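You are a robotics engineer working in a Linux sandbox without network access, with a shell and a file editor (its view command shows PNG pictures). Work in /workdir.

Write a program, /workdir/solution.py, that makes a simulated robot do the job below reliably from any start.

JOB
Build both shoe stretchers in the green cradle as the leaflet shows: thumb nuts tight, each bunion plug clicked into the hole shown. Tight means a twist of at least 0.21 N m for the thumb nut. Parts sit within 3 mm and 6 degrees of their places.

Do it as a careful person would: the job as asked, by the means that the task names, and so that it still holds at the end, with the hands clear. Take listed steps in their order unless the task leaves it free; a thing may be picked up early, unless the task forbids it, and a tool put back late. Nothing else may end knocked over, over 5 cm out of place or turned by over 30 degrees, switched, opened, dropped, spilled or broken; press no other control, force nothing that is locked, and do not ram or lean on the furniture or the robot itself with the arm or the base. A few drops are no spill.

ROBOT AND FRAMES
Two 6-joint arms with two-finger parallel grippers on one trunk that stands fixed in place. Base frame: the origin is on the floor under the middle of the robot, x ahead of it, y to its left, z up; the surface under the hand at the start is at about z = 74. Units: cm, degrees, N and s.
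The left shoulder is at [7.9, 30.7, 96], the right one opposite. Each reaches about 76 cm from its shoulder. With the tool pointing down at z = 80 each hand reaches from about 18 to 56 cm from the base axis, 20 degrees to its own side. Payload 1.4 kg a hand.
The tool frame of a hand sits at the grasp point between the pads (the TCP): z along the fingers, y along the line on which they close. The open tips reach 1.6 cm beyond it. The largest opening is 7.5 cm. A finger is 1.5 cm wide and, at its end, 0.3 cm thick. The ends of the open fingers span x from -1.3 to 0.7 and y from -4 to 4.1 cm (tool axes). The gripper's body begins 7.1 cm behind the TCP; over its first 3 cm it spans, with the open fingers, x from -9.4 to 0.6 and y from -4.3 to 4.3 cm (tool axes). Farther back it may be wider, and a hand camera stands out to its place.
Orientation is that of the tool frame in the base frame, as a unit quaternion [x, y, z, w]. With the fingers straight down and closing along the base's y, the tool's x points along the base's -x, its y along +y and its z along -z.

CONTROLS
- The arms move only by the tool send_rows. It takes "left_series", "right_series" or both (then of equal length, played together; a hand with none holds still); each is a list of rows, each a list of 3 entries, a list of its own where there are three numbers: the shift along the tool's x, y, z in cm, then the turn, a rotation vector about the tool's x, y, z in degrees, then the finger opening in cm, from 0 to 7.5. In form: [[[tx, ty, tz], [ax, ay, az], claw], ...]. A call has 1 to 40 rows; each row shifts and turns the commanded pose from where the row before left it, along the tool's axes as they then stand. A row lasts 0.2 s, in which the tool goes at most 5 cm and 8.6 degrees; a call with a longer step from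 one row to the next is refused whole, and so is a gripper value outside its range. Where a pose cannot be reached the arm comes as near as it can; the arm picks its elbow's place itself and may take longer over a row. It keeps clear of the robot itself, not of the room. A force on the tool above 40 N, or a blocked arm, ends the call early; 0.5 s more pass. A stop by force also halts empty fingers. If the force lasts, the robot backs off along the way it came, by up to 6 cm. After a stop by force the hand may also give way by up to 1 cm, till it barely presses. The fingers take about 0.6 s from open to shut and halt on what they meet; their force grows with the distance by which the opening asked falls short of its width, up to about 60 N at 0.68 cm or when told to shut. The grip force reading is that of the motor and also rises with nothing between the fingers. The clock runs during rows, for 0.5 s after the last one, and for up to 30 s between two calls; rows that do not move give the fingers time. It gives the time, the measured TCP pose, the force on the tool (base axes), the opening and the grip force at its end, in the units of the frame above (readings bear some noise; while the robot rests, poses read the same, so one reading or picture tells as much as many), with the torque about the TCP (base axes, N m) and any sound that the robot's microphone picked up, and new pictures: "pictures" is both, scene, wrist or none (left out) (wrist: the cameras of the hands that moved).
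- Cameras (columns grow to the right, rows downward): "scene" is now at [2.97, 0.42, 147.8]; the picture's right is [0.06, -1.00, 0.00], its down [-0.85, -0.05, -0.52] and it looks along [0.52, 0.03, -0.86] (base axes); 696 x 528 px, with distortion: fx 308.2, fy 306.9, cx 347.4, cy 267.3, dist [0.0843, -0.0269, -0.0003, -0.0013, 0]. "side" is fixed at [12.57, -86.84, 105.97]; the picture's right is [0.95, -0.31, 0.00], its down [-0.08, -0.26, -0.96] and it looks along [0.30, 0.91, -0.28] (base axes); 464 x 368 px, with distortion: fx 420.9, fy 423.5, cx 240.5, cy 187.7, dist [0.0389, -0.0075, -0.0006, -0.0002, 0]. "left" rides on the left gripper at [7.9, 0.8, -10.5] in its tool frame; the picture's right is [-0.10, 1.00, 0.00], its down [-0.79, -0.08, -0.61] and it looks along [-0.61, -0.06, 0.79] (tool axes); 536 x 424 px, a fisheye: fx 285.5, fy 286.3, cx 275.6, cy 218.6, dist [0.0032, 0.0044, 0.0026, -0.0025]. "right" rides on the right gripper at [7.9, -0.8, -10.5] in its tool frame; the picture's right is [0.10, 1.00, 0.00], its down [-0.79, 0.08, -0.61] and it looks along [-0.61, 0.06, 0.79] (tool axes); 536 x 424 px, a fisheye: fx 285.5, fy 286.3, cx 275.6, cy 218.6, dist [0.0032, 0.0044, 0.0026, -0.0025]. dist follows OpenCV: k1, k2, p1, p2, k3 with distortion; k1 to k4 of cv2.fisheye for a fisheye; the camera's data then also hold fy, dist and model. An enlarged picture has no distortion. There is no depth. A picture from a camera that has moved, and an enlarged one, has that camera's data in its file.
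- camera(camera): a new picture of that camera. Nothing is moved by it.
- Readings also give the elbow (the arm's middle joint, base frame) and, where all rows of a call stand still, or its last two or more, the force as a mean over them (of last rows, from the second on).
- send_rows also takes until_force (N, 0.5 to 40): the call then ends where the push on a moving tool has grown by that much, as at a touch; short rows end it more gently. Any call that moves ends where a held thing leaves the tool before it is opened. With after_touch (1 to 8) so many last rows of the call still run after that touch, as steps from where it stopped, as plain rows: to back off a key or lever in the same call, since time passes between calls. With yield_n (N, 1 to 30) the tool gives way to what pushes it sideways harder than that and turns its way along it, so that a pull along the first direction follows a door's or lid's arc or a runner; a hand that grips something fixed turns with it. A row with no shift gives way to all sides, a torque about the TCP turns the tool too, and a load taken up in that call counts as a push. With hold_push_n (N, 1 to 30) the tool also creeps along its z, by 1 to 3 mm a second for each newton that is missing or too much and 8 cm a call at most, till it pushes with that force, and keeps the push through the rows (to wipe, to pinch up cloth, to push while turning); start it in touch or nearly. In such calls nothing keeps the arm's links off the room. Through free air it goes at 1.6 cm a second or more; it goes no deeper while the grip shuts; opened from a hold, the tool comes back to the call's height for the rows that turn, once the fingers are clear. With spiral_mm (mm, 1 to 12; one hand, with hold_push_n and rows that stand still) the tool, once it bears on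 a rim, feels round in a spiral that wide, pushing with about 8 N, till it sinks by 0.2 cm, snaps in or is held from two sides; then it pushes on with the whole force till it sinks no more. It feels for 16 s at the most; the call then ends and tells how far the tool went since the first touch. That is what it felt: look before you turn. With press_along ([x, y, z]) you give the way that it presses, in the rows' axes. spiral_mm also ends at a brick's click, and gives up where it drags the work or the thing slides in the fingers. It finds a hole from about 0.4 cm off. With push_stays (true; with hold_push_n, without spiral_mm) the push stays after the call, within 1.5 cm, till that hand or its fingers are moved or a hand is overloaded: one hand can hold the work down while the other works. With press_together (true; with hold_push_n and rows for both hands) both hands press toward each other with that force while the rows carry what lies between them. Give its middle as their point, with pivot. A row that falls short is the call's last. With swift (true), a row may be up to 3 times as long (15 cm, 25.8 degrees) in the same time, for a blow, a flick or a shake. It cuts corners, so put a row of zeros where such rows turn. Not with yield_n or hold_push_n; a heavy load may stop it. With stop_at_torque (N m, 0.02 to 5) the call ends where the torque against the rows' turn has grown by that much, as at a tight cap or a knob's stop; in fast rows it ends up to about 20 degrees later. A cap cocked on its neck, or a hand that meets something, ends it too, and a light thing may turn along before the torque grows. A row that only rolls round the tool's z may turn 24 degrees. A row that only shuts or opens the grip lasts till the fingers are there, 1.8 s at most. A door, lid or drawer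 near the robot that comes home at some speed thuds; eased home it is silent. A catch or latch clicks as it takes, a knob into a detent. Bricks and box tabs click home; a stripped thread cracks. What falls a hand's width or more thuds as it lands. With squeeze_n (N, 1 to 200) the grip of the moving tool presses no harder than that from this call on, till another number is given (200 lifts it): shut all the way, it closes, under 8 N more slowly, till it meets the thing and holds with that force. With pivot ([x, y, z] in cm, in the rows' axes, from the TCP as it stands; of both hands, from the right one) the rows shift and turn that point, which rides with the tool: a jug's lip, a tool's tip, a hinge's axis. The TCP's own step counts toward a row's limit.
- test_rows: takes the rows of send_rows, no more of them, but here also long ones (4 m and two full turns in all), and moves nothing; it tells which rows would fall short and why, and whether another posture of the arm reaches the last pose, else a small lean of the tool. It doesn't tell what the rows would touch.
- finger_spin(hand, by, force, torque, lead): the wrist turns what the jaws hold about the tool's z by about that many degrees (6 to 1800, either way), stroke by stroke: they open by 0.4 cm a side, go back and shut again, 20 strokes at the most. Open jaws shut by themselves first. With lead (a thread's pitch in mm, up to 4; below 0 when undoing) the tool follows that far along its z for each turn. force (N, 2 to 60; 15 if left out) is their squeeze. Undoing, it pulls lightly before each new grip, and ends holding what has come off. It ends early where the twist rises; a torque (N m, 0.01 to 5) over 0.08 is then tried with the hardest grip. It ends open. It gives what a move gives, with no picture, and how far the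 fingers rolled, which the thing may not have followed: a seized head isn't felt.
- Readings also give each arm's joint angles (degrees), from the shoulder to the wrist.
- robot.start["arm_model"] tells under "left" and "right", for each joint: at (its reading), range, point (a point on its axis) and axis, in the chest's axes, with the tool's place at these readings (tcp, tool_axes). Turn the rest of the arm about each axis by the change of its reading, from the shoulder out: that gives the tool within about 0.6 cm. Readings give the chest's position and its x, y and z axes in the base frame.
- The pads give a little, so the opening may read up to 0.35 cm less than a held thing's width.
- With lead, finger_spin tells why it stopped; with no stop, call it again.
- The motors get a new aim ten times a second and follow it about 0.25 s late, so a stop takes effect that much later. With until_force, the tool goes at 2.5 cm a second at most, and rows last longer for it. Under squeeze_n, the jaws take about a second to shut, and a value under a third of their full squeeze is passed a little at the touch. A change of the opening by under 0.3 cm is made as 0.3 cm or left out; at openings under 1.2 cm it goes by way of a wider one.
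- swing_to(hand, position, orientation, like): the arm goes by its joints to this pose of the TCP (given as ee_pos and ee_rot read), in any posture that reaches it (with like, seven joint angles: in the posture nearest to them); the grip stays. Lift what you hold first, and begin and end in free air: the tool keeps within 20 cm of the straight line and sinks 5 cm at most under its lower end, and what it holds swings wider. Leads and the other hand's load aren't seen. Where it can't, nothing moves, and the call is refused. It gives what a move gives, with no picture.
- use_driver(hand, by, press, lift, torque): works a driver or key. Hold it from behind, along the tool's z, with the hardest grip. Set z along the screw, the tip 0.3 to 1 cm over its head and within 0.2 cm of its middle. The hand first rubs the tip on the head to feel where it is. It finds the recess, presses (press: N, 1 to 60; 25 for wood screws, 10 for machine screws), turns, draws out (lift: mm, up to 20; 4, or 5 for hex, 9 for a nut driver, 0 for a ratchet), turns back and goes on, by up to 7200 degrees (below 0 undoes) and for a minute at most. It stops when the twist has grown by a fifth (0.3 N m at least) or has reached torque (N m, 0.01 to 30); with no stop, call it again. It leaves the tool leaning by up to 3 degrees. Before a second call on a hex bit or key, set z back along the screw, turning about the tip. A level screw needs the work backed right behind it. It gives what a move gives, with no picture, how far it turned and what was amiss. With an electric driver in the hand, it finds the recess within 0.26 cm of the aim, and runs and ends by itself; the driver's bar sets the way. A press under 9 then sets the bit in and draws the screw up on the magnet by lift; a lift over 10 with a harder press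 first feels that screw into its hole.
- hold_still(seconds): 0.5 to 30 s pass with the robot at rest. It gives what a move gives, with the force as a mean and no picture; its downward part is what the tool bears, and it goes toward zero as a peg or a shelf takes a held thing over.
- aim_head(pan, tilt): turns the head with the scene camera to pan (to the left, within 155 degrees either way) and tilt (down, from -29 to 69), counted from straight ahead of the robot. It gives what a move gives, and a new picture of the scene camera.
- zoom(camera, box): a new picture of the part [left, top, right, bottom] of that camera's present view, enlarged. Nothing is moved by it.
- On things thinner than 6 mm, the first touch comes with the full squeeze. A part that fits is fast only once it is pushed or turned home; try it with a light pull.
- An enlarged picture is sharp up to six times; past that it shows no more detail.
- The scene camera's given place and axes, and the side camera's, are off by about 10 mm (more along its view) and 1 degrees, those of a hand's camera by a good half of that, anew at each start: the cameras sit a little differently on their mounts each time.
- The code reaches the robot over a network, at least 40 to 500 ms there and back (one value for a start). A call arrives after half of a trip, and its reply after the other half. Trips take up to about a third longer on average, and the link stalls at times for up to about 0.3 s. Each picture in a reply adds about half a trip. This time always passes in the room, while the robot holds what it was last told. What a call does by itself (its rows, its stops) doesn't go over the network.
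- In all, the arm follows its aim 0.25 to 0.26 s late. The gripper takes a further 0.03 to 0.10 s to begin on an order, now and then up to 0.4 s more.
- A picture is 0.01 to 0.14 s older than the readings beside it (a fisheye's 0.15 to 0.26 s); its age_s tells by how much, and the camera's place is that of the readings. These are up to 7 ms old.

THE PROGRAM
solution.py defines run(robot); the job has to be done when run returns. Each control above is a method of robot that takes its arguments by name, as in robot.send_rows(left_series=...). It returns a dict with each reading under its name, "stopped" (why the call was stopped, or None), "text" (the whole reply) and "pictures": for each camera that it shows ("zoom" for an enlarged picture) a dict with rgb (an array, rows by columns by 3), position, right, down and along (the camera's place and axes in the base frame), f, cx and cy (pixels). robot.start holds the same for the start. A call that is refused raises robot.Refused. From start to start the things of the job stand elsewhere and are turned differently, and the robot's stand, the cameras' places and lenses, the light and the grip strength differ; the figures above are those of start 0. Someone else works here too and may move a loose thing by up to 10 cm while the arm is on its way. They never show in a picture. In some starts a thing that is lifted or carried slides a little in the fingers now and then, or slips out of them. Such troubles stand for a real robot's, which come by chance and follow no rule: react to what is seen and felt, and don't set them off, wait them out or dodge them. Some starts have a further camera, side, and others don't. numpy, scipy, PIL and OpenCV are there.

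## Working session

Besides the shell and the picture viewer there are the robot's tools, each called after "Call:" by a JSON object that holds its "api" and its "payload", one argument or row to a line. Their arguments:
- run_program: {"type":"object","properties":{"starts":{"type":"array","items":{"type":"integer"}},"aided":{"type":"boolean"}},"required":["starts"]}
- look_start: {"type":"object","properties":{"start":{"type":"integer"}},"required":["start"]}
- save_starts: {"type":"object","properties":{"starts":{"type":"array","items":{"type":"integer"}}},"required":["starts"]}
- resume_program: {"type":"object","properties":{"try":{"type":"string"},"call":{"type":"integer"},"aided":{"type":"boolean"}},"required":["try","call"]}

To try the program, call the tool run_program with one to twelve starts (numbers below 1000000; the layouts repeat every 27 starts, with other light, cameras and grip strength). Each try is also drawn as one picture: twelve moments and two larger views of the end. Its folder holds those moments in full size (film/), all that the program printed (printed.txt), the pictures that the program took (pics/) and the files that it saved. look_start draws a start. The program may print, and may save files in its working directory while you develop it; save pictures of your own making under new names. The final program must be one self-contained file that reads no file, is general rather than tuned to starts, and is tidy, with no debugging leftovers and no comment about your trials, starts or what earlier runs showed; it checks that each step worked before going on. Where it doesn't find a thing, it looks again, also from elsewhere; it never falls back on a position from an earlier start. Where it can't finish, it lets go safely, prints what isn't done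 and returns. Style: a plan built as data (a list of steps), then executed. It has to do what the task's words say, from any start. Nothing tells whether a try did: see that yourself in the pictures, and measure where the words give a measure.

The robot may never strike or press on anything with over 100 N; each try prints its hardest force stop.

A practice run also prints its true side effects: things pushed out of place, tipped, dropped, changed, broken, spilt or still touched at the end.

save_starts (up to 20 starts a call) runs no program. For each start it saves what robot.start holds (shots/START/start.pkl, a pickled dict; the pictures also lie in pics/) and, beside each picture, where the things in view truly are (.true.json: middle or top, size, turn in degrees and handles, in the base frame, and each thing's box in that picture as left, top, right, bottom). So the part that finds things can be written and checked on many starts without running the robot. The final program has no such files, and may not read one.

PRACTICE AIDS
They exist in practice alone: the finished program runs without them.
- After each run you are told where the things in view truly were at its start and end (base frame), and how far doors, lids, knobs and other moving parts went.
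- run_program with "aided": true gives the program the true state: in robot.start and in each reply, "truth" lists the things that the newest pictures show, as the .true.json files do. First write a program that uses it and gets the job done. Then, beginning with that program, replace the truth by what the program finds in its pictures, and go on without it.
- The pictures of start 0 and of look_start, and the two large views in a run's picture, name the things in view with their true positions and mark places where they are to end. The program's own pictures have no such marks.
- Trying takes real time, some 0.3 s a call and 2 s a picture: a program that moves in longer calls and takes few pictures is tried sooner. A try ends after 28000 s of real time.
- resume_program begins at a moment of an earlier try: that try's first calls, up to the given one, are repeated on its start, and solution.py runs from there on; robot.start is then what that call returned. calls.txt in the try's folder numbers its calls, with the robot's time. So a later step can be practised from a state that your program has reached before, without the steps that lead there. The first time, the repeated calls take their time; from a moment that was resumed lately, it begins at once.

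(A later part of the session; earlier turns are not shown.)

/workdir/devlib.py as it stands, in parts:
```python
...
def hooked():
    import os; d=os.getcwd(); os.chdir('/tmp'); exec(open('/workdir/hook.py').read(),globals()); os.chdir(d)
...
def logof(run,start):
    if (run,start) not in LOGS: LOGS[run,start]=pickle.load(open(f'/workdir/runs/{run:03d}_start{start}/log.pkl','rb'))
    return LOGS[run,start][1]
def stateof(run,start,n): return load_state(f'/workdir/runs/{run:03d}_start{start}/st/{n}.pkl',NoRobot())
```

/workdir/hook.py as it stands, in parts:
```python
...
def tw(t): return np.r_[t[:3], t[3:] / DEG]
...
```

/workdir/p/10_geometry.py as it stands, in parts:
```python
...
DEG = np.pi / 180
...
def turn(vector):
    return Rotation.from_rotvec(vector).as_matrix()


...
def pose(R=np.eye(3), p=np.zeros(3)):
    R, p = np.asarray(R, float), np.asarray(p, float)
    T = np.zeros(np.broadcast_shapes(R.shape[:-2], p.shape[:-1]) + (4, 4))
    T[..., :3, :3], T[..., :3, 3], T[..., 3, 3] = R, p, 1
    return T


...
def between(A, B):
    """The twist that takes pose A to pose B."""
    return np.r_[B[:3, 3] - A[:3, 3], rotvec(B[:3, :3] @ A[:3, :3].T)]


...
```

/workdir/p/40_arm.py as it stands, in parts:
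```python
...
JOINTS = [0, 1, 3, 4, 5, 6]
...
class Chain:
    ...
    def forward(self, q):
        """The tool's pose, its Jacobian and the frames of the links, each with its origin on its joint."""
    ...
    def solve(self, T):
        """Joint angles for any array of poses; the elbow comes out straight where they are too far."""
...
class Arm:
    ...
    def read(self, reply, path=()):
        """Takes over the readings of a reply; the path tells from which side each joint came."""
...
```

View /workdir/viz/m.png

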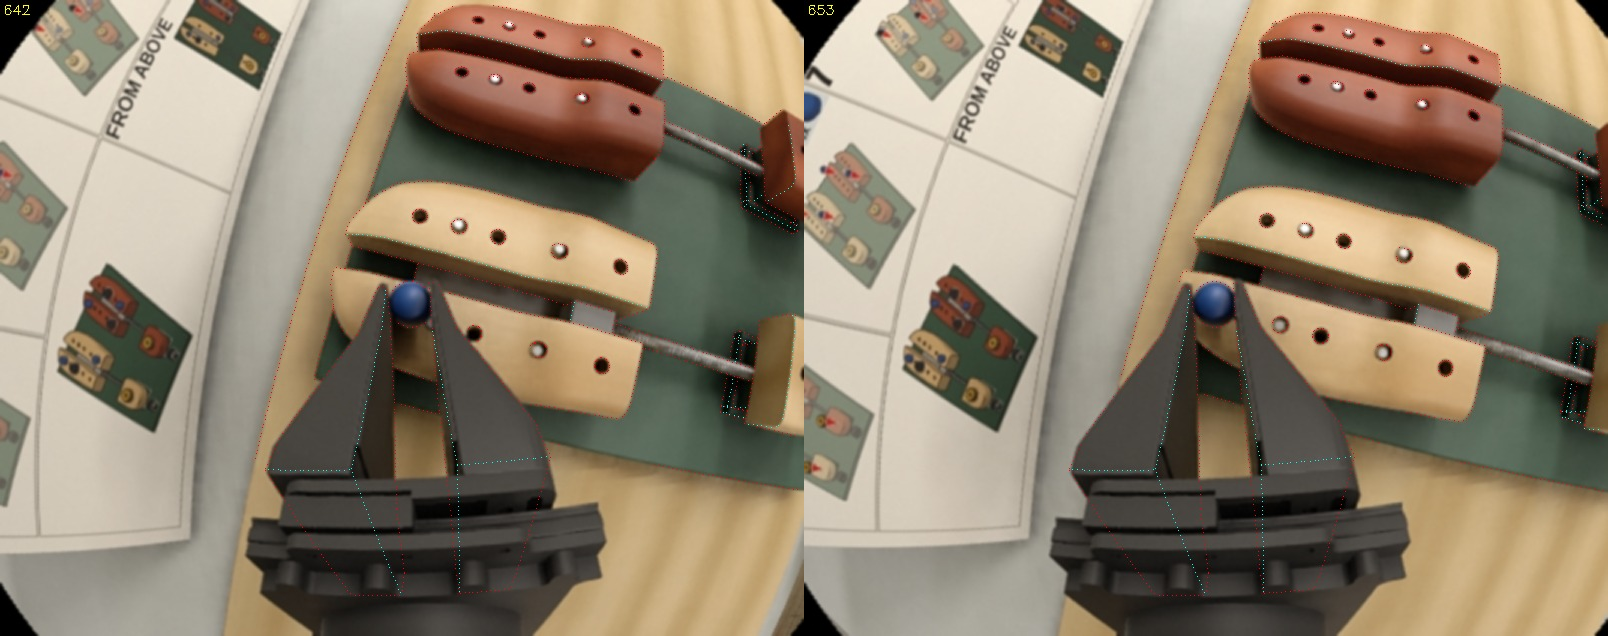

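```bash
cd /workdir && cat > t23.py <<'EOF'
exec(open('devlib.py').read()); hooked()
def trace(run,start,n0,a,b,side=0):
    B=stateof(run,start,n0); arm=B.arms[side]; L=logof(run,start); T=arm.chain.forward(arm.aim)[0]; nm=arm.name
    print('bias',arm.bias/DEG,'fr',arm.friction/DEG)
    for i in range(n0,b):
        n,k,r=L[i]
        if n=='swing_to' and k['hand']==nm: T=arm.to_bench@pose(Rotation.from_quat(k['orientation']).as_matrix(),k['position'])
        if n=='send_rows' and nm+'_series' in k:
            aims=[]
            for row in k[nm+'_series']:
                T=T@pose(turn(np.array(row[1])*DEG),row[0]); q=arm.chain.solve(T)
                for _ in range(4):
                    U,J,_=arm.chain.forward(q); q=q+np.linalg.solve(J,between(U,T))
                aims.append(q/DEG)
            q=np.array(r[nm+'_joint angles'])[JOINTS]
            if i>=a: print(i+1,len(aims),'q',q,'aim-q',aims[-1]-q,'first',aims[0]-aims[-1],r[nm+'_ft_force'],r[nm+'_wrist_torque'])
if __name__=='__main__': trace(34,9,618,624,668)
EOF
python3 t23.py | cut -c1-250
```

```text
bias [-0.37  0.24 -1.69  1.61  0.24 -0.84] fr [0.14 0.33 0.28 0.23 0.22 0.2 ]
625 24 q [-42.4  12.9 145.5 -17.8  70.9 -28.9] aim-q [ 1.31  1.25 -4.06  3.27 -0.14 -0.56] first [ 13.99  10.8  -38.78  69.15  40.76 116.68] [-1.0, 0.4, 2.3] [-0.08, 0.03, 0.02]
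627 4 q [-41.6  18.4 146.5 -24.   70.7 -28.5] aim-q [ 1.04  0.59 -4.54  3.06 -0.78 -0.13] first [-0.49 -3.07  0.5   3.58  0.41 -0.38] [-2.8, -2.2, 1.7] [0.0, 0.05, 0.02]
629 4 q [-41.6  23.2 146.8 -30.9  70.6 -28. ] aim-q [ 1.04  0.88 -4.41  3.73 -0.65 -0.16] first [ 0.   -3.14  0.71  3.59  0.11 -0.37] [-2.9, -1.5, 5.0] [-0.06, 0.13, -0.01]
631 2 q [-41.6  23.3 146.7 -31.1  70.7 -27.7] aim-q [ 1.04  0.78 -4.46  4.74  0.21 -0.46] first [0. 0. 0. 0. 0. 0.] [-3.3, -0.8, 3.8] [-0.07, -0.02, -0.06]
633 2 q [-41.4  23.3 146.5 -30.8  70.8 -28. ] aim-q [ 1.12 -0.27 -4.47  4.75  0.32 -0.78] first [0. 0. 0. 0. 0. 0.] [-2.6, 0.0, 0.5] [-0.13, -0.02, -0.01]
635 2 q [-41.4  23.3 146.4 -30.5  70.9 -27.8] aim-q [ 1.14 -0.28 -4.6   4.73  0.31 -0.22] first [0. 0. 0. 0. 0. 0.] [-1.8, -0.1, 0.5] [0.01, -0.08, -0.06]
636 6 q [-41.3  23.3 146.3 -30.5  71.1 -27.8] aim-q [ 1.04 -0.28 -4.5   4.73  0.11 -0.22] first [0. 0. 0. 0. 0. 0.] [-1.5, -1.3, 0.3] [-0.03, -0.08, -0.02]
637 7 q [-41.1  11.6 146.5 -18.5  71.4 -27.7] aim-q [ 0.97  0.37 -5.14  3.83 -0.02 -0.17] first [ -0.11   9.18   1.73 -10.92  -0.1   -0.09] [0.2, 0.1, -4.0] [-0.03, -0.03, -0.04]
639 20 q [-15.   46.5  90.9  39.7  45.7  88.9] aim-q [ 0.29  2.34 -6.58  5.59 -0.55 -1.35] first [ -24.59  -35.54   56.4   -58.78   25.2  -112.19] [-4.5, -1.4, 0.9] [0.09, -0.08, -0.04]
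641 5 q [-16.4  48.8  91.2  38.3  45.5  88.3] aim-q [-0.25  2.13 -6.39  5.11 -0.64 -1.9 ] first [ 0.86 -2.14  2.07 -0.56  0.22  1.  ] [-3.5, -3.1, 1.3] [0.08, 0.01, 0.05]
643 5 q [-16.5  47.1  91.1  33.5  45.5  90.1] aim-q [-0.15  1.01 -6.29  5.71  0.46 -1.9 ] first [ 0.    1.41  0.    0.22 -2.1   0.69] [3.2, 0.0, -2.5] [-0.06, 0.01, 0.03]
644 4 q [-16.6  48.6  90.9  33.8  44.1  89.7] aim-q [-0.05  2.17 -6.09  5.3   0.67 -1.93] first [-0.    0.    0.    0.11 -3.25  3.35] [-0.7, -1.4, 0.9] [-0.04, 0.06, 0.03]
645 4 q [-16.6  48.9  90.9  33.2  44.4  89.7] aim-q [-0.05  2.16 -6.09  6.04  0.37 -2.35] first [ 0.   -0.    0.   -4.12  0.    3.44] [4.3, 0.7, 0.4] [-0.05, 0.01, 0.03]
646 4 q [-16.6  48.9  90.9  33.7  44.4  89. ] aim-q [-0.05  2.16 -6.09  5.65  0.37 -1.89] first [ 0.    0.   -0.   -2.2   0.    3.69] [-1.5, -2.6, 0.8] [-0.06, -0.01, 0.04]
647 4 q [-16.6  49.   90.9  34.   44.2  89.1] aim-q [-0.05  2.06 -6.09  5.24  0.45 -1.99] first [ 0.   -0.   -0.    0.12 -3.45  3.55] [-3.4, -1.8, 2.7] [-0.06, 0.01, 0.02]
648 4 q [-16.6  48.9  90.9  33.4  44.1  88.8] aim-q [-0.05  2.16 -6.09  5.84  0.4  -1.69] first [-0.    0.   -0.   -4.12 -3.4   0.  ] [1.2, -0.4, 0.6] [-0.03, -0.05, -0.03]
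649 4 q [-16.6  49.   90.9  33.7  44.2  89.3] aim-q [-0.05  2.06 -6.09  5.54  0.3  -2.23] first [ 0.   -0.   -0.   -2.2   0.    3.54] [-2.1, -1.5, 1.2] [-0.06, -0.01, 0.03]
650 4 q [-16.6  49.   90.9  34.3  43.9  88.7] aim-q [-0.05  2.06 -6.09  5.    0.64 -1.63] first [-0.   -0.    0.   -0.07 -3.34 -0.  ] [-2.7, -1.5, 0.8] [-0.05, 0.03, 0.05]
651 4 q [-16.6  49.   90.9  33.5  44.2  88.9] aim-q [-0.05  2.06 -6.09  5.71  0.34 -2.08] first [ 0.    0.   -0.   -4.12  0.    3.67] [-2.5, -0.7, 2.2] [-0.07, -0.03, 0.04]
652 4 q [-16.6  49.   90.9  33.5  44.2  89.3] aim-q [-0.05  2.06 -6.09  5.78  0.49 -2.33] first [-0.   -0.   -0.   -2.2  -3.45  3.63] [-2.1, -1.0, 0.6] [-0.06, -0.02, 0.04]
654 4 q [-16.6  48.7  90.8  33.6  44.8  88.7] aim-q [-0.05  0.55 -5.99  5.87  0.54 -1.73] first [-0.    0.   -0.   -2.2  -3.42 -0.  ] [3.0, 0.9, -2.1] [-0.07, -0.03, -0.01]
655 4 q [-16.6  48.5  90.8  33.7  45.2  88.8] aim-q [-0.05  0.75 -5.99  5.84  0.14 -1.94] first [ 0.   -0.    0.   -2.2   0.    3.76] [3.0, 0.8, -2.2] [-0.05, -0.02, 0.04]
656 4 q [-16.7  48.7  90.8  33.7  44.7  89.1] aim-q [ 0.05  2.24 -5.99  5.75  0.57 -2.01] first [-0.   -0.    0.   -2.2  -3.45  3.63] [-1.5, -1.6, 1.4] [-0.05, 0.01, 0.05]
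657 4 q [-16.6  48.9  90.8  33.5  44.7  88.8] aim-q [-0.05  2.04 -5.99  5.91  0.3  -1.71] first [ 0.    0.   -0.   -2.2  -3.49  0.  ] [-0.3, -0.1, 1.2] [-0.05, -0.07, -0.05]
658 4 q [-16.6  48.9  90.8  34.1  44.8  88.8] aim-q [-0.05  2.04 -5.99  5.43  0.2  -1.81] first [-0.   -0.    0.   -2.2  -0.    3.59] [-0.9, -0.8, 1.3] [-0.05, -0.04, 0.0]
659 4 q [-16.6  48.9  90.8  33.9  44.7  89.3] aim-q [-0.05  2.04 -5.99  5.59  0.42 -2.05] first [ 0.   -0.    0.   -4.12 -3.35  3.47] [0.6, -0.4, 0.7] [-0.02, 0.02, 0.02]
660 4 q [-16.7  48.9  90.8  34.5  44.2  88.8] aim-q [ 0.05  2.04 -5.99  5.    0.71 -1.55] first [-0.   -0.    0.   -0.01 -3.34 -0.  ] [-2.3, -0.9, 1.6] [-0.04, 0.04, 0.03]
661 4 q [-16.7  48.9  90.8  34.2  44.6  88.7] aim-q [ 0.05  2.04 -5.99  5.27  0.32 -1.73] first [ 0.    0.   -0.   -4.12 -3.49  3.57] [-2.6, -1.1, 0.8] [-0.05, -0.01, 0.01]
662 4 q [-16.7  48.9  90.8  34.1  44.1  88.9] aim-q [ 0.05  2.04 -5.99  5.34  0.61 -1.74] first [ 0.   -0.    0.   -4.12 -3.33  3.44] [-2.6, -2.0, 1.7] [-0.05, -0.05, 0.04]
663 4 q [-16.7  48.9  90.8  34.1  44.5  89.3] aim-q [ 0.05  2.04 -5.99  5.3   0.32 -2.04] first [ 0.   -0.    0.   -4.12 -3.46  3.37] [-0.9, -1.2, -0.1] [-0.08, -0.02, 0.05]
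664 9 q [-16.7  50.5  90.1  34.2  43.4  88.9] aim-q [ 0.05  2.8  -5.29  5.2   1.42 -1.64] first [ 0.   -1.89  0.   -0.   -0.    0.  ] [-0.6, 0.1, 3.3] [0.09, -0.04, 0.0]
666 4 q [-16.7  48.4  91.5  34.8  44.   88.8] aim-q [ 0.05  0.57 -5.42  5.26  0.82 -1.54] first [ 0.    1.36  0.28 -1.63 -0.    0.  ] [3.6, 2.2, -1.6] [-0.06, -0.05, -0.01]
668 2 q [-15.9  49.1  90.8  38.5  45.8  87.6] aim-q [ 0.49  2.28 -6.2   5.39  0.79 -1.88] first [0. 0. 0. 0. 0. 0.] [-6.0, -1.5, 2.4] [-0.06, -0.03, -0.02]
```

```bash
cd /workdir && cat > t24.py <<'EOF'
exec(open('devlib.py').read()); hooked()
import sys
def trace(run,start,n0,b,side=0):
    B=stateof(run,start,n0); arm=B.arms[side]; L=logof(run,start); T=arm.chain.forward(arm.aim)[0]; nm=arm.name; last=np.zeros(6)
    for i in range(n0,min(b,len(L))):
        n,k,r=L[i]
        if n=='swing_to' and k['hand']==nm: T=arm.to_bench@pose(Rotation.from_quat(k['orientation']).as_matrix(),k['position']); print(i+1,'reset')
        if n=='send_rows' and nm+'_series' in k:
            qs=[]
            for row in k[nm+'_series']:
                T=T@pose(turn(np.array(row[1])*DEG),row[0]); qs.append(arm.chain.solve(T)/DEG)
            M=arm.to_bench@pose(Rotation.from_quat(r[nm+'_ee_rot']).as_matrix(),r[nm+'_ee_pos']); e=tw(between(T,M))
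            if len(qs)>12 and np.abs(qs[0]-qs[-1]).max()>20 and (np.abs(e-last)[:3].max()>.45): print(i+1,len(qs),'meas-aim',e,'at',M[:3,3].round(0),'qmin',np.min(qs,0).round(0),'qmax',np.max(qs,0).round(0)); last=e
trace(34,9,36,1333)
EOF
python3 t24.py | cut -c1-250 | head -70
```

```text
83 17 meas-aim [ 0.26  0.02  0.82 -0.09 -1.17  0.29] at [ 7. 34.  8.] qmin [-29.  27.  59.  42.  86. -34.] qmax [ 27.  54. 100.  59.  95.  21.]
224 14 meas-aim [-0.29 -0.2  -0.68 -0.42  0.74  0.11] at [-17.  33.  23.] qmin [-48.  11.  90.  23.  90. -48.] qmax [ 17.  19. 110.  77. 101.  10.]
255 17 meas-aim [-0.12 -0.38  0.11 -1.03  0.48 -0.16] at [ -8. -19.   7.] qmin [-42.  13.  92.  41.  91. -43.] qmax [45. 33. 99. 74. 97. 38.]
300 23 meas-aim [-0.27  0.19 -0.62  0.22  0.74  0.31] at [-10.   4.  13.] qmin [-48.  -0. 101.  49.  88. -46.] qmax [  0.  29. 128.  52.  92.  84.]
323 33 meas-aim [ 0.06  0.03  0.08 -0.58  0.45  0.99] at [-11. -31.   8.] qmin [  2.   4.  71.  48.  87. -18.] qmax [ 60.  47. 127.  51.  89.  81.]
371 40 meas-aim [-0.24 -0.03 -0.63 -0.37  0.54  0.97] at [-9.  5. 11.] qmin [-35.   5. 124.  38.  90. -66.] qmax [ 18.  16. 125.  49.  92.  56.]
398 39 meas-aim [-0.77 -0.47 -0.57 -0.43  1.55  0.48] at [-9.  4.  9.] qmin [  -0.    3.  120.   41.   90. -105.] qmax [ 22.  15. 135.  45.  92.  96.]
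454 40 meas-aim [-0.97 -0.17 -1.04 -0.08  1.08  0.57] at [-10.   4.   8.] qmin [  -0.    1.  120.   41.   90. -105.] qmax [ 21.  15. 136.  45.  91. 103.]
484 35 meas-aim [-0.43  0.11 -0.65 -0.04  0.64  1.58] at [-12. -36.   7.] qmin [  2.  -1.  89.  20.  83. -17.] qmax [ 62.  40. 130.  49.  90.  88.]
487 28 meas-aim [-1.15 -0.32 -1.35 -0.43  0.22  0.93] at [-18.  33.  23.] qmin [-48.  12.  89.  22.  84. -48.] qmax [ 59.  39.  90.  78.  91. -18.]
518 25 meas-aim [-0.58 -0.24 -0.69 -0.2  -0.03  0.53] at [-10.  -9.  12.] qmin [-46.   8.  96.  49.  89. -42.] qmax [ 27.   9. 121.  75.  91. 105.]
598 32 meas-aim [-0.02  0.35 -0.73  1.82 -1.44  4.19] at [-9. -8.  8.] qmin [  26.   14.  107.   43.   90. -101.] qmax [ 43.  25. 122.  49.  91.  62.]
600 39 meas-aim [-0.59 -0.57 -0.99  0.05  0.59  1.24] at [-10.  -9.   9.] qmin [  25.   12.  106.   44.   89. -101.] qmax [ 42.  25. 124.  50.  90. 104.]
619 25 meas-aim [-1.24 -0.72 -0.48  0.1  -0.38  1.18] at [-9. 30.  7.] qmin [-39.  12. 113.  26.  79. -43.] qmax [ 24.  20. 119.  53.  89.  83.]
639 20 meas-aim [-1.15  0.02 -0.95  0.7  -0.25  1.36] at [11.  6.  9.] qmin [-39.  13.  84. -14.  45. -25.] qmax [-15.  49. 141.  45.  70.  88.]
856 reset
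859 19 meas-aim [ 0.1  -0.36 -0.37 -1.3   0.42 -0.32] at [-6. 30.  4.] qmin [-42.  18.  87. -22.  49. -30.] qmax [-17.  44. 144.  45.  71.  79.]
871 22 meas-aim [-0.11 -0.07  0.21 -0.37 -0.5   0.02] at [-3. 28.  7.] qmin [-38.  26. 100.  30.  81. -38.] qmax [-28.  33. 113.  50. 111.  87.]
874 20 meas-aim [ 0.06 -0.17 -0.4  -0.22  0.88  0.14] at [-5. 31.  7.] qmin [-43.  15. 102.  -6.  69. -34.] qmax [-29.  30. 136.  47. 108.  79.]
888 20 meas-aim [-0.09  0.19  0.19  0.76 -0.58  0.12] at [12.  7.  9.] qmin [-40.  16.  82.  -3.  39. -28.] qmax [-17.  53. 132.  47.  70.  83.]
916 22 meas-aim [ 0.46 -0.02 -0.11 -0.37 -0.35  0.07] at [-17.  33.  23.] qmin [-48.  12.  83.  52.  46. -48.] qmax [-18.  47.  92.  78.  90.  77.]
1010 23 meas-aim [ 0.04 -0.25  0.52 -0.   -0.6  -0.09] at [ -6. -18.   6.] qmin [-40.   5.  93. -10.  93. -42.] qmax [ 56.  23. 132.  73. 128.  35.]
1061 20 meas-aim [ 0.61 -0.07  0.7  -0.24 -0.85 -0.29] at [-19.  26.   7.] qmin [-59. -21. 123.  16.  72. -93.] qmax [-32.  -0. 154.  66.  96. -64.]
1075 23 meas-aim [ 0.51 -0.25  1.25 -0.86 -0.24 -0.2 ] at [ -2. -19.   5.] qmin [-33. -11.  82.  22.  84. -96.] qmax [ 45.  44. 149.  58.  95. -64.]
1098 32 meas-aim [ 0.18 -0.38  0.76 -1.12 -0.24  0.04] at [  3. -11.  10.] qmin [ 49.  42.  81.  50. 130. -86.] qmax [ 52.  46.  92.  61. 136.  92.]
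1125 31 meas-aim [ 0.57 -0.2   1.26 -0.27 -1.37 -0.62] at [  3. -10.  11.] qmin [ 20.  37.  76.  61.  89. -85.] qmax [ 50.  42.  86.  68. 134.  76.]
1138 33 meas-aim [0.47 0.41 0.76 0.3  0.13 0.79] at [-16. -42.   8.] qmin [ 23.  39.  70.  29.  79. -24.] qmax [69. 51. 75. 65. 90. 76.]
1141 32 meas-aim [ 0.78  0.05 -0.09 -0.42 -0.49 -0.29] at [-16.  33.  23.] qmin [-47.  11.  72.  31.  79. -47.] qmax [ 66.  49.  93.  77.  91. -25.]
1146 40 meas-aim [ 0.02 -0.45  1.44 -0.93 -0.04 -0.58] at [-15. -45.   8.] qmin [-44.  13.  53.  22.  83. -46.] qmax [ 71.  52.  91.  75.  90. -13.]
1155 21 meas-aim [ 0.25 -0.34 -0.   -0.28  0.97 -0.74] at [ 8.  7. 10.] qmin [  7.  21.  67.   7.  84. -13.] qmax [ 71.  50. 117.  28. 105.  15.]
1206 22 meas-aim [ 0.46 -0.38  1.24 -0.33 -0.92  0.04] at [  8. -10.  10.] qmin [-41.  34.  62.  32.  83. -26.] qmax [ 27.  50.  89.  49. 102.  21.]
1231 14 meas-aim [ 0.14 -0.13  0.56  0.16 -0.73 -0.82] at [  8. -10.  10.] qmin [15. 33. 77. 31. 80. 29.] qmax [ 26.  44.  93.  57. 102. 101.]
1243 24 meas-aim [ 0.7  -0.02  0.01 -0.19 -0.49 -0.08] at [-17.  33.  23.] qmin [-47.  11.  76.  62.  82. -47.] qmax [13. 40. 93. 76. 91. 95.]
1318 17 meas-aim [ 0.15  0.1   0.51 -0.17 -0.07 -0.04] at [ 3. -6. 11.] qmin [-42.  14.  79.  61.  89. -40.] qmax [17. 40. 91. 74. 91. 51.]
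1333 21 meas-aim [ 0.48 -0.34 -0.41 -1.1   0.21 -0.59] at [-16.  33.  23.] qmin [-47.  11.  92.  56.  83. -66.] qmax [  9.  17. 103.  77.  90. -46.]
```

```bash
cd /workdir && cat > t24.py <<'EOF'
exec(open('devlib.py').read()); hooked()
def trace(run,start,n0,a,b,side=0):
    B=stateof(run,start,n0); arm=B.arms[side]; L=logof(run,start); T=arm.chain.forward(arm.aim)[0]; nm=arm.name; last=np.zeros(6)
    for i in range(n0,min(b,len(L))):
        n,k,r=L[i]
        if n=='swing_to' and k['hand']==nm: T=arm.to_bench@pose(Rotation.from_quat(k['orientation']).as_matrix(),k['position']); print(i+1,'reset')
        if n=='send_rows' and nm+'_series' in k:
            for row in k[nm+'_series']: T=T@pose(turn(np.array(row[1])*DEG),row[0])
            M=arm.to_bench@pose(Rotation.from_quat(r[nm+'_ee_rot']).as_matrix(),r[nm+'_ee_pos']); e=tw(between(T,M))
            odd=[l for l in r['text'].split('\n') if not l.startswith(('left','right','clock','chest','head','stops so'))]
            if i>=a and (len(k[nm+'_series'])>12 or odd): print(i+1,len(k[nm+'_series']),'meas-aim',e,'at',M[:3,3].round(0),r[nm+'_joint angles'],odd)
trace(34,9,351,351,490)
L=logof(34,9); print(L[397][2]['text']); print(L[397][1]['left_series'][:3])
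EOF
python3 t24.py | cut -c1-250 | head -70
```

```text
352 32 meas-aim [-0.31 -0.19 -0.09 -0.02  0.21  0.34] at [-13.  21.   7.] [-25.3, 1.1, 0.0, 142.2, 21.0, 102.8, 27.4] []
355 25 meas-aim [-0.14 -0.14 -0.15 -0.35  0.05  0.32] at [-12.  26.   7.] [-38.9, 10.6, 0.0, 130.8, 36.1, 72.9, -88.7] []
358 28 meas-aim [-0.34 -0.06 -0.11  0.22  0.45  0.26] at [-11.  23.   6.] [-38.2, 17.3, 0.0, 125.2, 37.8, 91.3, 57.9] []
371 40 meas-aim [-0.24 -0.03 -0.63 -0.37  0.54  0.97] at [-9.  5. 11.] [17.9, 5.9, 0.0, 126.1, 47.8, 89.7, -64.9] []
384 13 meas-aim [ 0.05 -0.44 -0.03 -1.1  -1.1  -0.05] at [-9.  4.  9.] [19.7, 10.7, 0.0, 127.8, 43.6, 90.4, -70.8] []
388 29 meas-aim [-0.47 -0.3  -0.47 -0.33  0.88 -0.3 ] at [-10.   4.  12.] [0.6, -1.7, 0.0, 133.5, 47.9, 90.0, 103.8] []
392 39 meas-aim [-0.6  -0.26 -0.47 -0.09  1.09  0.5 ] at [-9.  4.  9.] [21.2, 3.3, 0.0, 135.1, 41.5, 91.6, -103.8] []
394 40 meas-aim [-0.52 -0.15 -0.51 -0.37  1.2   0.11] at [-10.   4.  10.] [1.5, 1.4, 0.0, 136.1, 42.7, 89.9, 103.8] []
398 39 meas-aim [-0.77 -0.47 -0.57 -0.43  1.55  0.48] at [-9.  4.  9.] [21.4, 3.7, 0.0, 135.1, 41.5, 91.0, -103.5] []
400 40 meas-aim [-0.39 -0.16 -0.61 -0.22  1.23 -0.04] at [-10.   4.   9.] [1.6, 1.8, 0.0, 136.2, 42.1, 90.0, 103.8] []
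405 39 meas-aim [-0.71 -0.46 -0.63 -0.25  1.33  0.75] at [-9.  4.  9.] [21.4, 4.0, 0.0, 135.2, 41.0, 91.2, -103.3] []
407 40 meas-aim [-0.58 -0.16 -0.71 -0.23  1.23  0.13] at [-10.   4.   9.] [1.5, 1.7, 0.0, 136.7, 41.7, 89.9, 104.0] []
412 39 meas-aim [-0.75 -0.57 -0.8  -0.52  1.31  0.75] at [-9.  4.  9.] [21.6, 4.2, 0.0, 135.7, 40.2, 90.9, -103.2] []
414 40 meas-aim [-0.62 -0.18 -0.68 -0.11  0.83  0.14] at [-10.   4.   9.] [1.7, 1.4, 0.0, 137.1, 41.3, 90.0, 104.0] []
418 39 meas-aim [-0.65 -0.37 -0.66 -0.02  0.85  1.18] at [-9.  4.  9.] [21.6, 4.0, 0.0, 135.7, 40.1, 91.7, -102.8] []
420 40 meas-aim [-0.74 -0.21 -0.79 -0.14  0.99  0.4 ] at [-10.   4.   9.] [1.6, 1.5, 0.0, 137.6, 40.8, 90.0, 104.3] []
425 39 meas-aim [-0.7  -0.32 -0.73 -0.08  0.53  0.62] at [-9.  4.  9.] [21.4, 3.8, 0.0, 136.3, 39.3, 91.7, -103.3] []
427 40 meas-aim [-0.73 -0.21 -0.85 -0.16  1.15  0.31] at [-10.   4.   9.] [1.7, 1.7, 0.0, 137.6, 40.6, 90.1, 104.2] []
432 39 meas-aim [-0.74 -0.45 -0.78 -0.08  0.76  0.99] at [-9.  4.  9.] [21.7, 4.1, 0.0, 136.2, 39.3, 91.6, -102.7] []
434 40 meas-aim [-0.86 -0.26 -0.97 -0.2   0.74  0.4 ] at [-10.   4.   9.] [1.8, 1.5, 0.0, 138.3, 39.9, 90.1, 104.4] []
439 39 meas-aim [-0.74 -0.48 -0.76 -0.14  0.64  0.97] at [-9.  4.  8.] [21.7, 4.1, 0.0, 136.4, 39.1, 91.5, -102.9] []
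441 40 meas-aim [-0.86 -0.24 -0.96 -0.23  0.9   0.73] at [-10.   4.   9.] [1.7, 1.6, 0.0, 138.4, 39.8, 90.1, 104.6] []
452 33 meas-aim [-0.76 -0.42 -0.9  -0.06  0.27  1.12] at [-9.  4.  8.] [21.7, 4.2, 0.0, 136.9, 38.1, 91.7, -102.6] []
454 40 meas-aim [-0.97 -0.17 -1.04 -0.08  1.08  0.57] at [-10.   4.   8.] [1.7, 1.8, 0.0, 138.7, 39.5, 90.1, 104.5] []
465 33 meas-aim [-0.76 -0.43 -0.98 -0.65  0.1   2.55] at [-9.  4.  8.] [21.6, 4.3, 0.0, 137.2, 37.4, 91.3, -101.3] []
467 40 meas-aim [-0.99 -0.22 -1.05 -0.16  0.99  0.89] at [-10.   4.   8.] [1.8, 1.8, 0.0, 138.9, 39.2, 90.1, 104.8] []
484 35 meas-aim [-0.43  0.11 -0.65 -0.04  0.64  1.58] at [-12. -36.   7.] [62.5, 40.5, 0.0, 89.8, 19.2, 83.9, -15.2] []
487 28 meas-aim [-1.15 -0.32 -1.35 -0.43  0.22  0.93] at [-18.  33.  23.] [-49.0, 9.9, 0.0, 95.4, 75.0, 90.8, -48.8] []
clock: 623.8
left_ee_pos: [31.2, 25.02, 83.93]
left_ee_rot: [0.887, 0.462, 0.005, -0.007]
left_ft_force: [0.5, -3.4, -0.8]
left_wrist_torque: [-0.12, -0.18, 0.06]
left_gripper_width: 2.69
left_finger_force: 34.2
left_joint angles: [21.4, 3.7, 0.0, 135.1, 41.5, 91.0, -103.5]
left_elbow: [9.39, 28.71, 122.3]
right_ee_pos: [23.67, -53.81, 98.34]
right_ee_rot: [0.004, 1.0, 0.002, 0.004]
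right_ft_force: [0.5, -0.7, 0.4]
right_wrist_torque: [-0.03, -0.02, -0.06]
right_gripper_width: 4.48
right_finger_force: 0.0
right_joint angles: [-47.5, 11.4, 0.0, 91.2, 77.3, 89.6, -46.9]
right_elbow: [10.9, -35.28, 121.89]
left joints allow a turn about the tool's z of: [10.0, -240.0]
chest position: [-0.01, 0.0, 95.99]
chest axes: [[1.0, 0.0, 0.0], [0.0, 1.0, 0.0], [0.0, 0.0, 1.0]]
head pan, tilt: [5.1, 56.0]
[[[0.2705984504407022, -0.3970504072802239, -0.16074933397752567], [0.4709414084422585, 0.893485222927888, 5.985839787163414], 0.0], [[-0.08294851472466114, 0.30221449619697616, 0.012209503483898487], [-0.79111961490885, -0.04179928737788919, 6.00106
```

```bash
cd /workdir && cat > t24.py <<'EOF'
exec(open('devlib.py').read()); hooked()
B=stateof(34,9,36); arm=B.arms[0]; L=logof(34,9); nm='left'
for ds,da in ((9,9),(2,9),(3,9),(9,1),(9,2),(2,1),(2,2),(1,1)):
    T=arm.chain.forward(arm.aim)[0]; E=[]
    for i in range(36,855):
        n,k,r=L[i]
        if n=='send_rows' and nm+'_series' in k:
            for row in k[nm+'_series']: T=T@pose(turn(np.round(row[1],da)*DEG),np.round(row[0],ds))
            M=arm.to_bench@pose(Rotation.from_quat(r[nm+'_ee_rot']).as_matrix(),r[nm+'_ee_pos']); e=tw(between(T,M))
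            if i+1 in (224,394,467,487,639): E.append(e[:3])
    print(ds,da,*E)
EOF
python3 t24.py | cut -c1-250 | head -70
```

```text
9 9 [-0.29 -0.2  -0.68] [-0.52 -0.15 -0.51] [-0.99 -0.22 -1.05] [-1.15 -0.32 -1.35] [-1.15  0.02 -0.95]
2 9 [-0.13 -0.   -0.61] [-0.18  0.04 -0.44] [-0.14  0.03 -0.43] [-0.26 -0.08 -0.71] [-0.44  0.69 -0.42]
3 9 [-0.3  -0.21 -0.68] [-0.52 -0.17 -0.5 ] [-0.98 -0.21 -1.06] [-1.14 -0.31 -1.35] [-1.14  0.04 -0.95]
9 1 [ 0.72  0.18 -0.07] [-0.08  0.2  -0.47] [-0.56  0.14 -1.08] [-0.08 -0.31 -0.22] [-0.83 -0.58 -0.91]
9 2 [-0.26 -0.21 -0.6 ] [-0.5  -0.13 -0.48] [-0.98 -0.19 -1.02] [-0.79 -0.18 -1.35] [-1.01 -0.36 -1.08]
2 1 [ 0.88  0.39 -0.  ] [ 0.25  0.4  -0.4 ] [ 0.3   0.44 -0.47] [ 0.81 -0.01  0.4 ] [-0.13  0.13 -0.4 ]
2 2 [-0.1  -0.01 -0.53] [-0.16  0.06 -0.41] [-0.12  0.07 -0.39] [ 0.1   0.07 -0.71] [-0.3   0.31 -0.55]
1 1 [1.6  1.54 0.98] [0.98 2.42 4.51] [-8.41  9.47  4.95] [-7.84  8.75  5.5 ] [-12.05   9.1    4.17]
```

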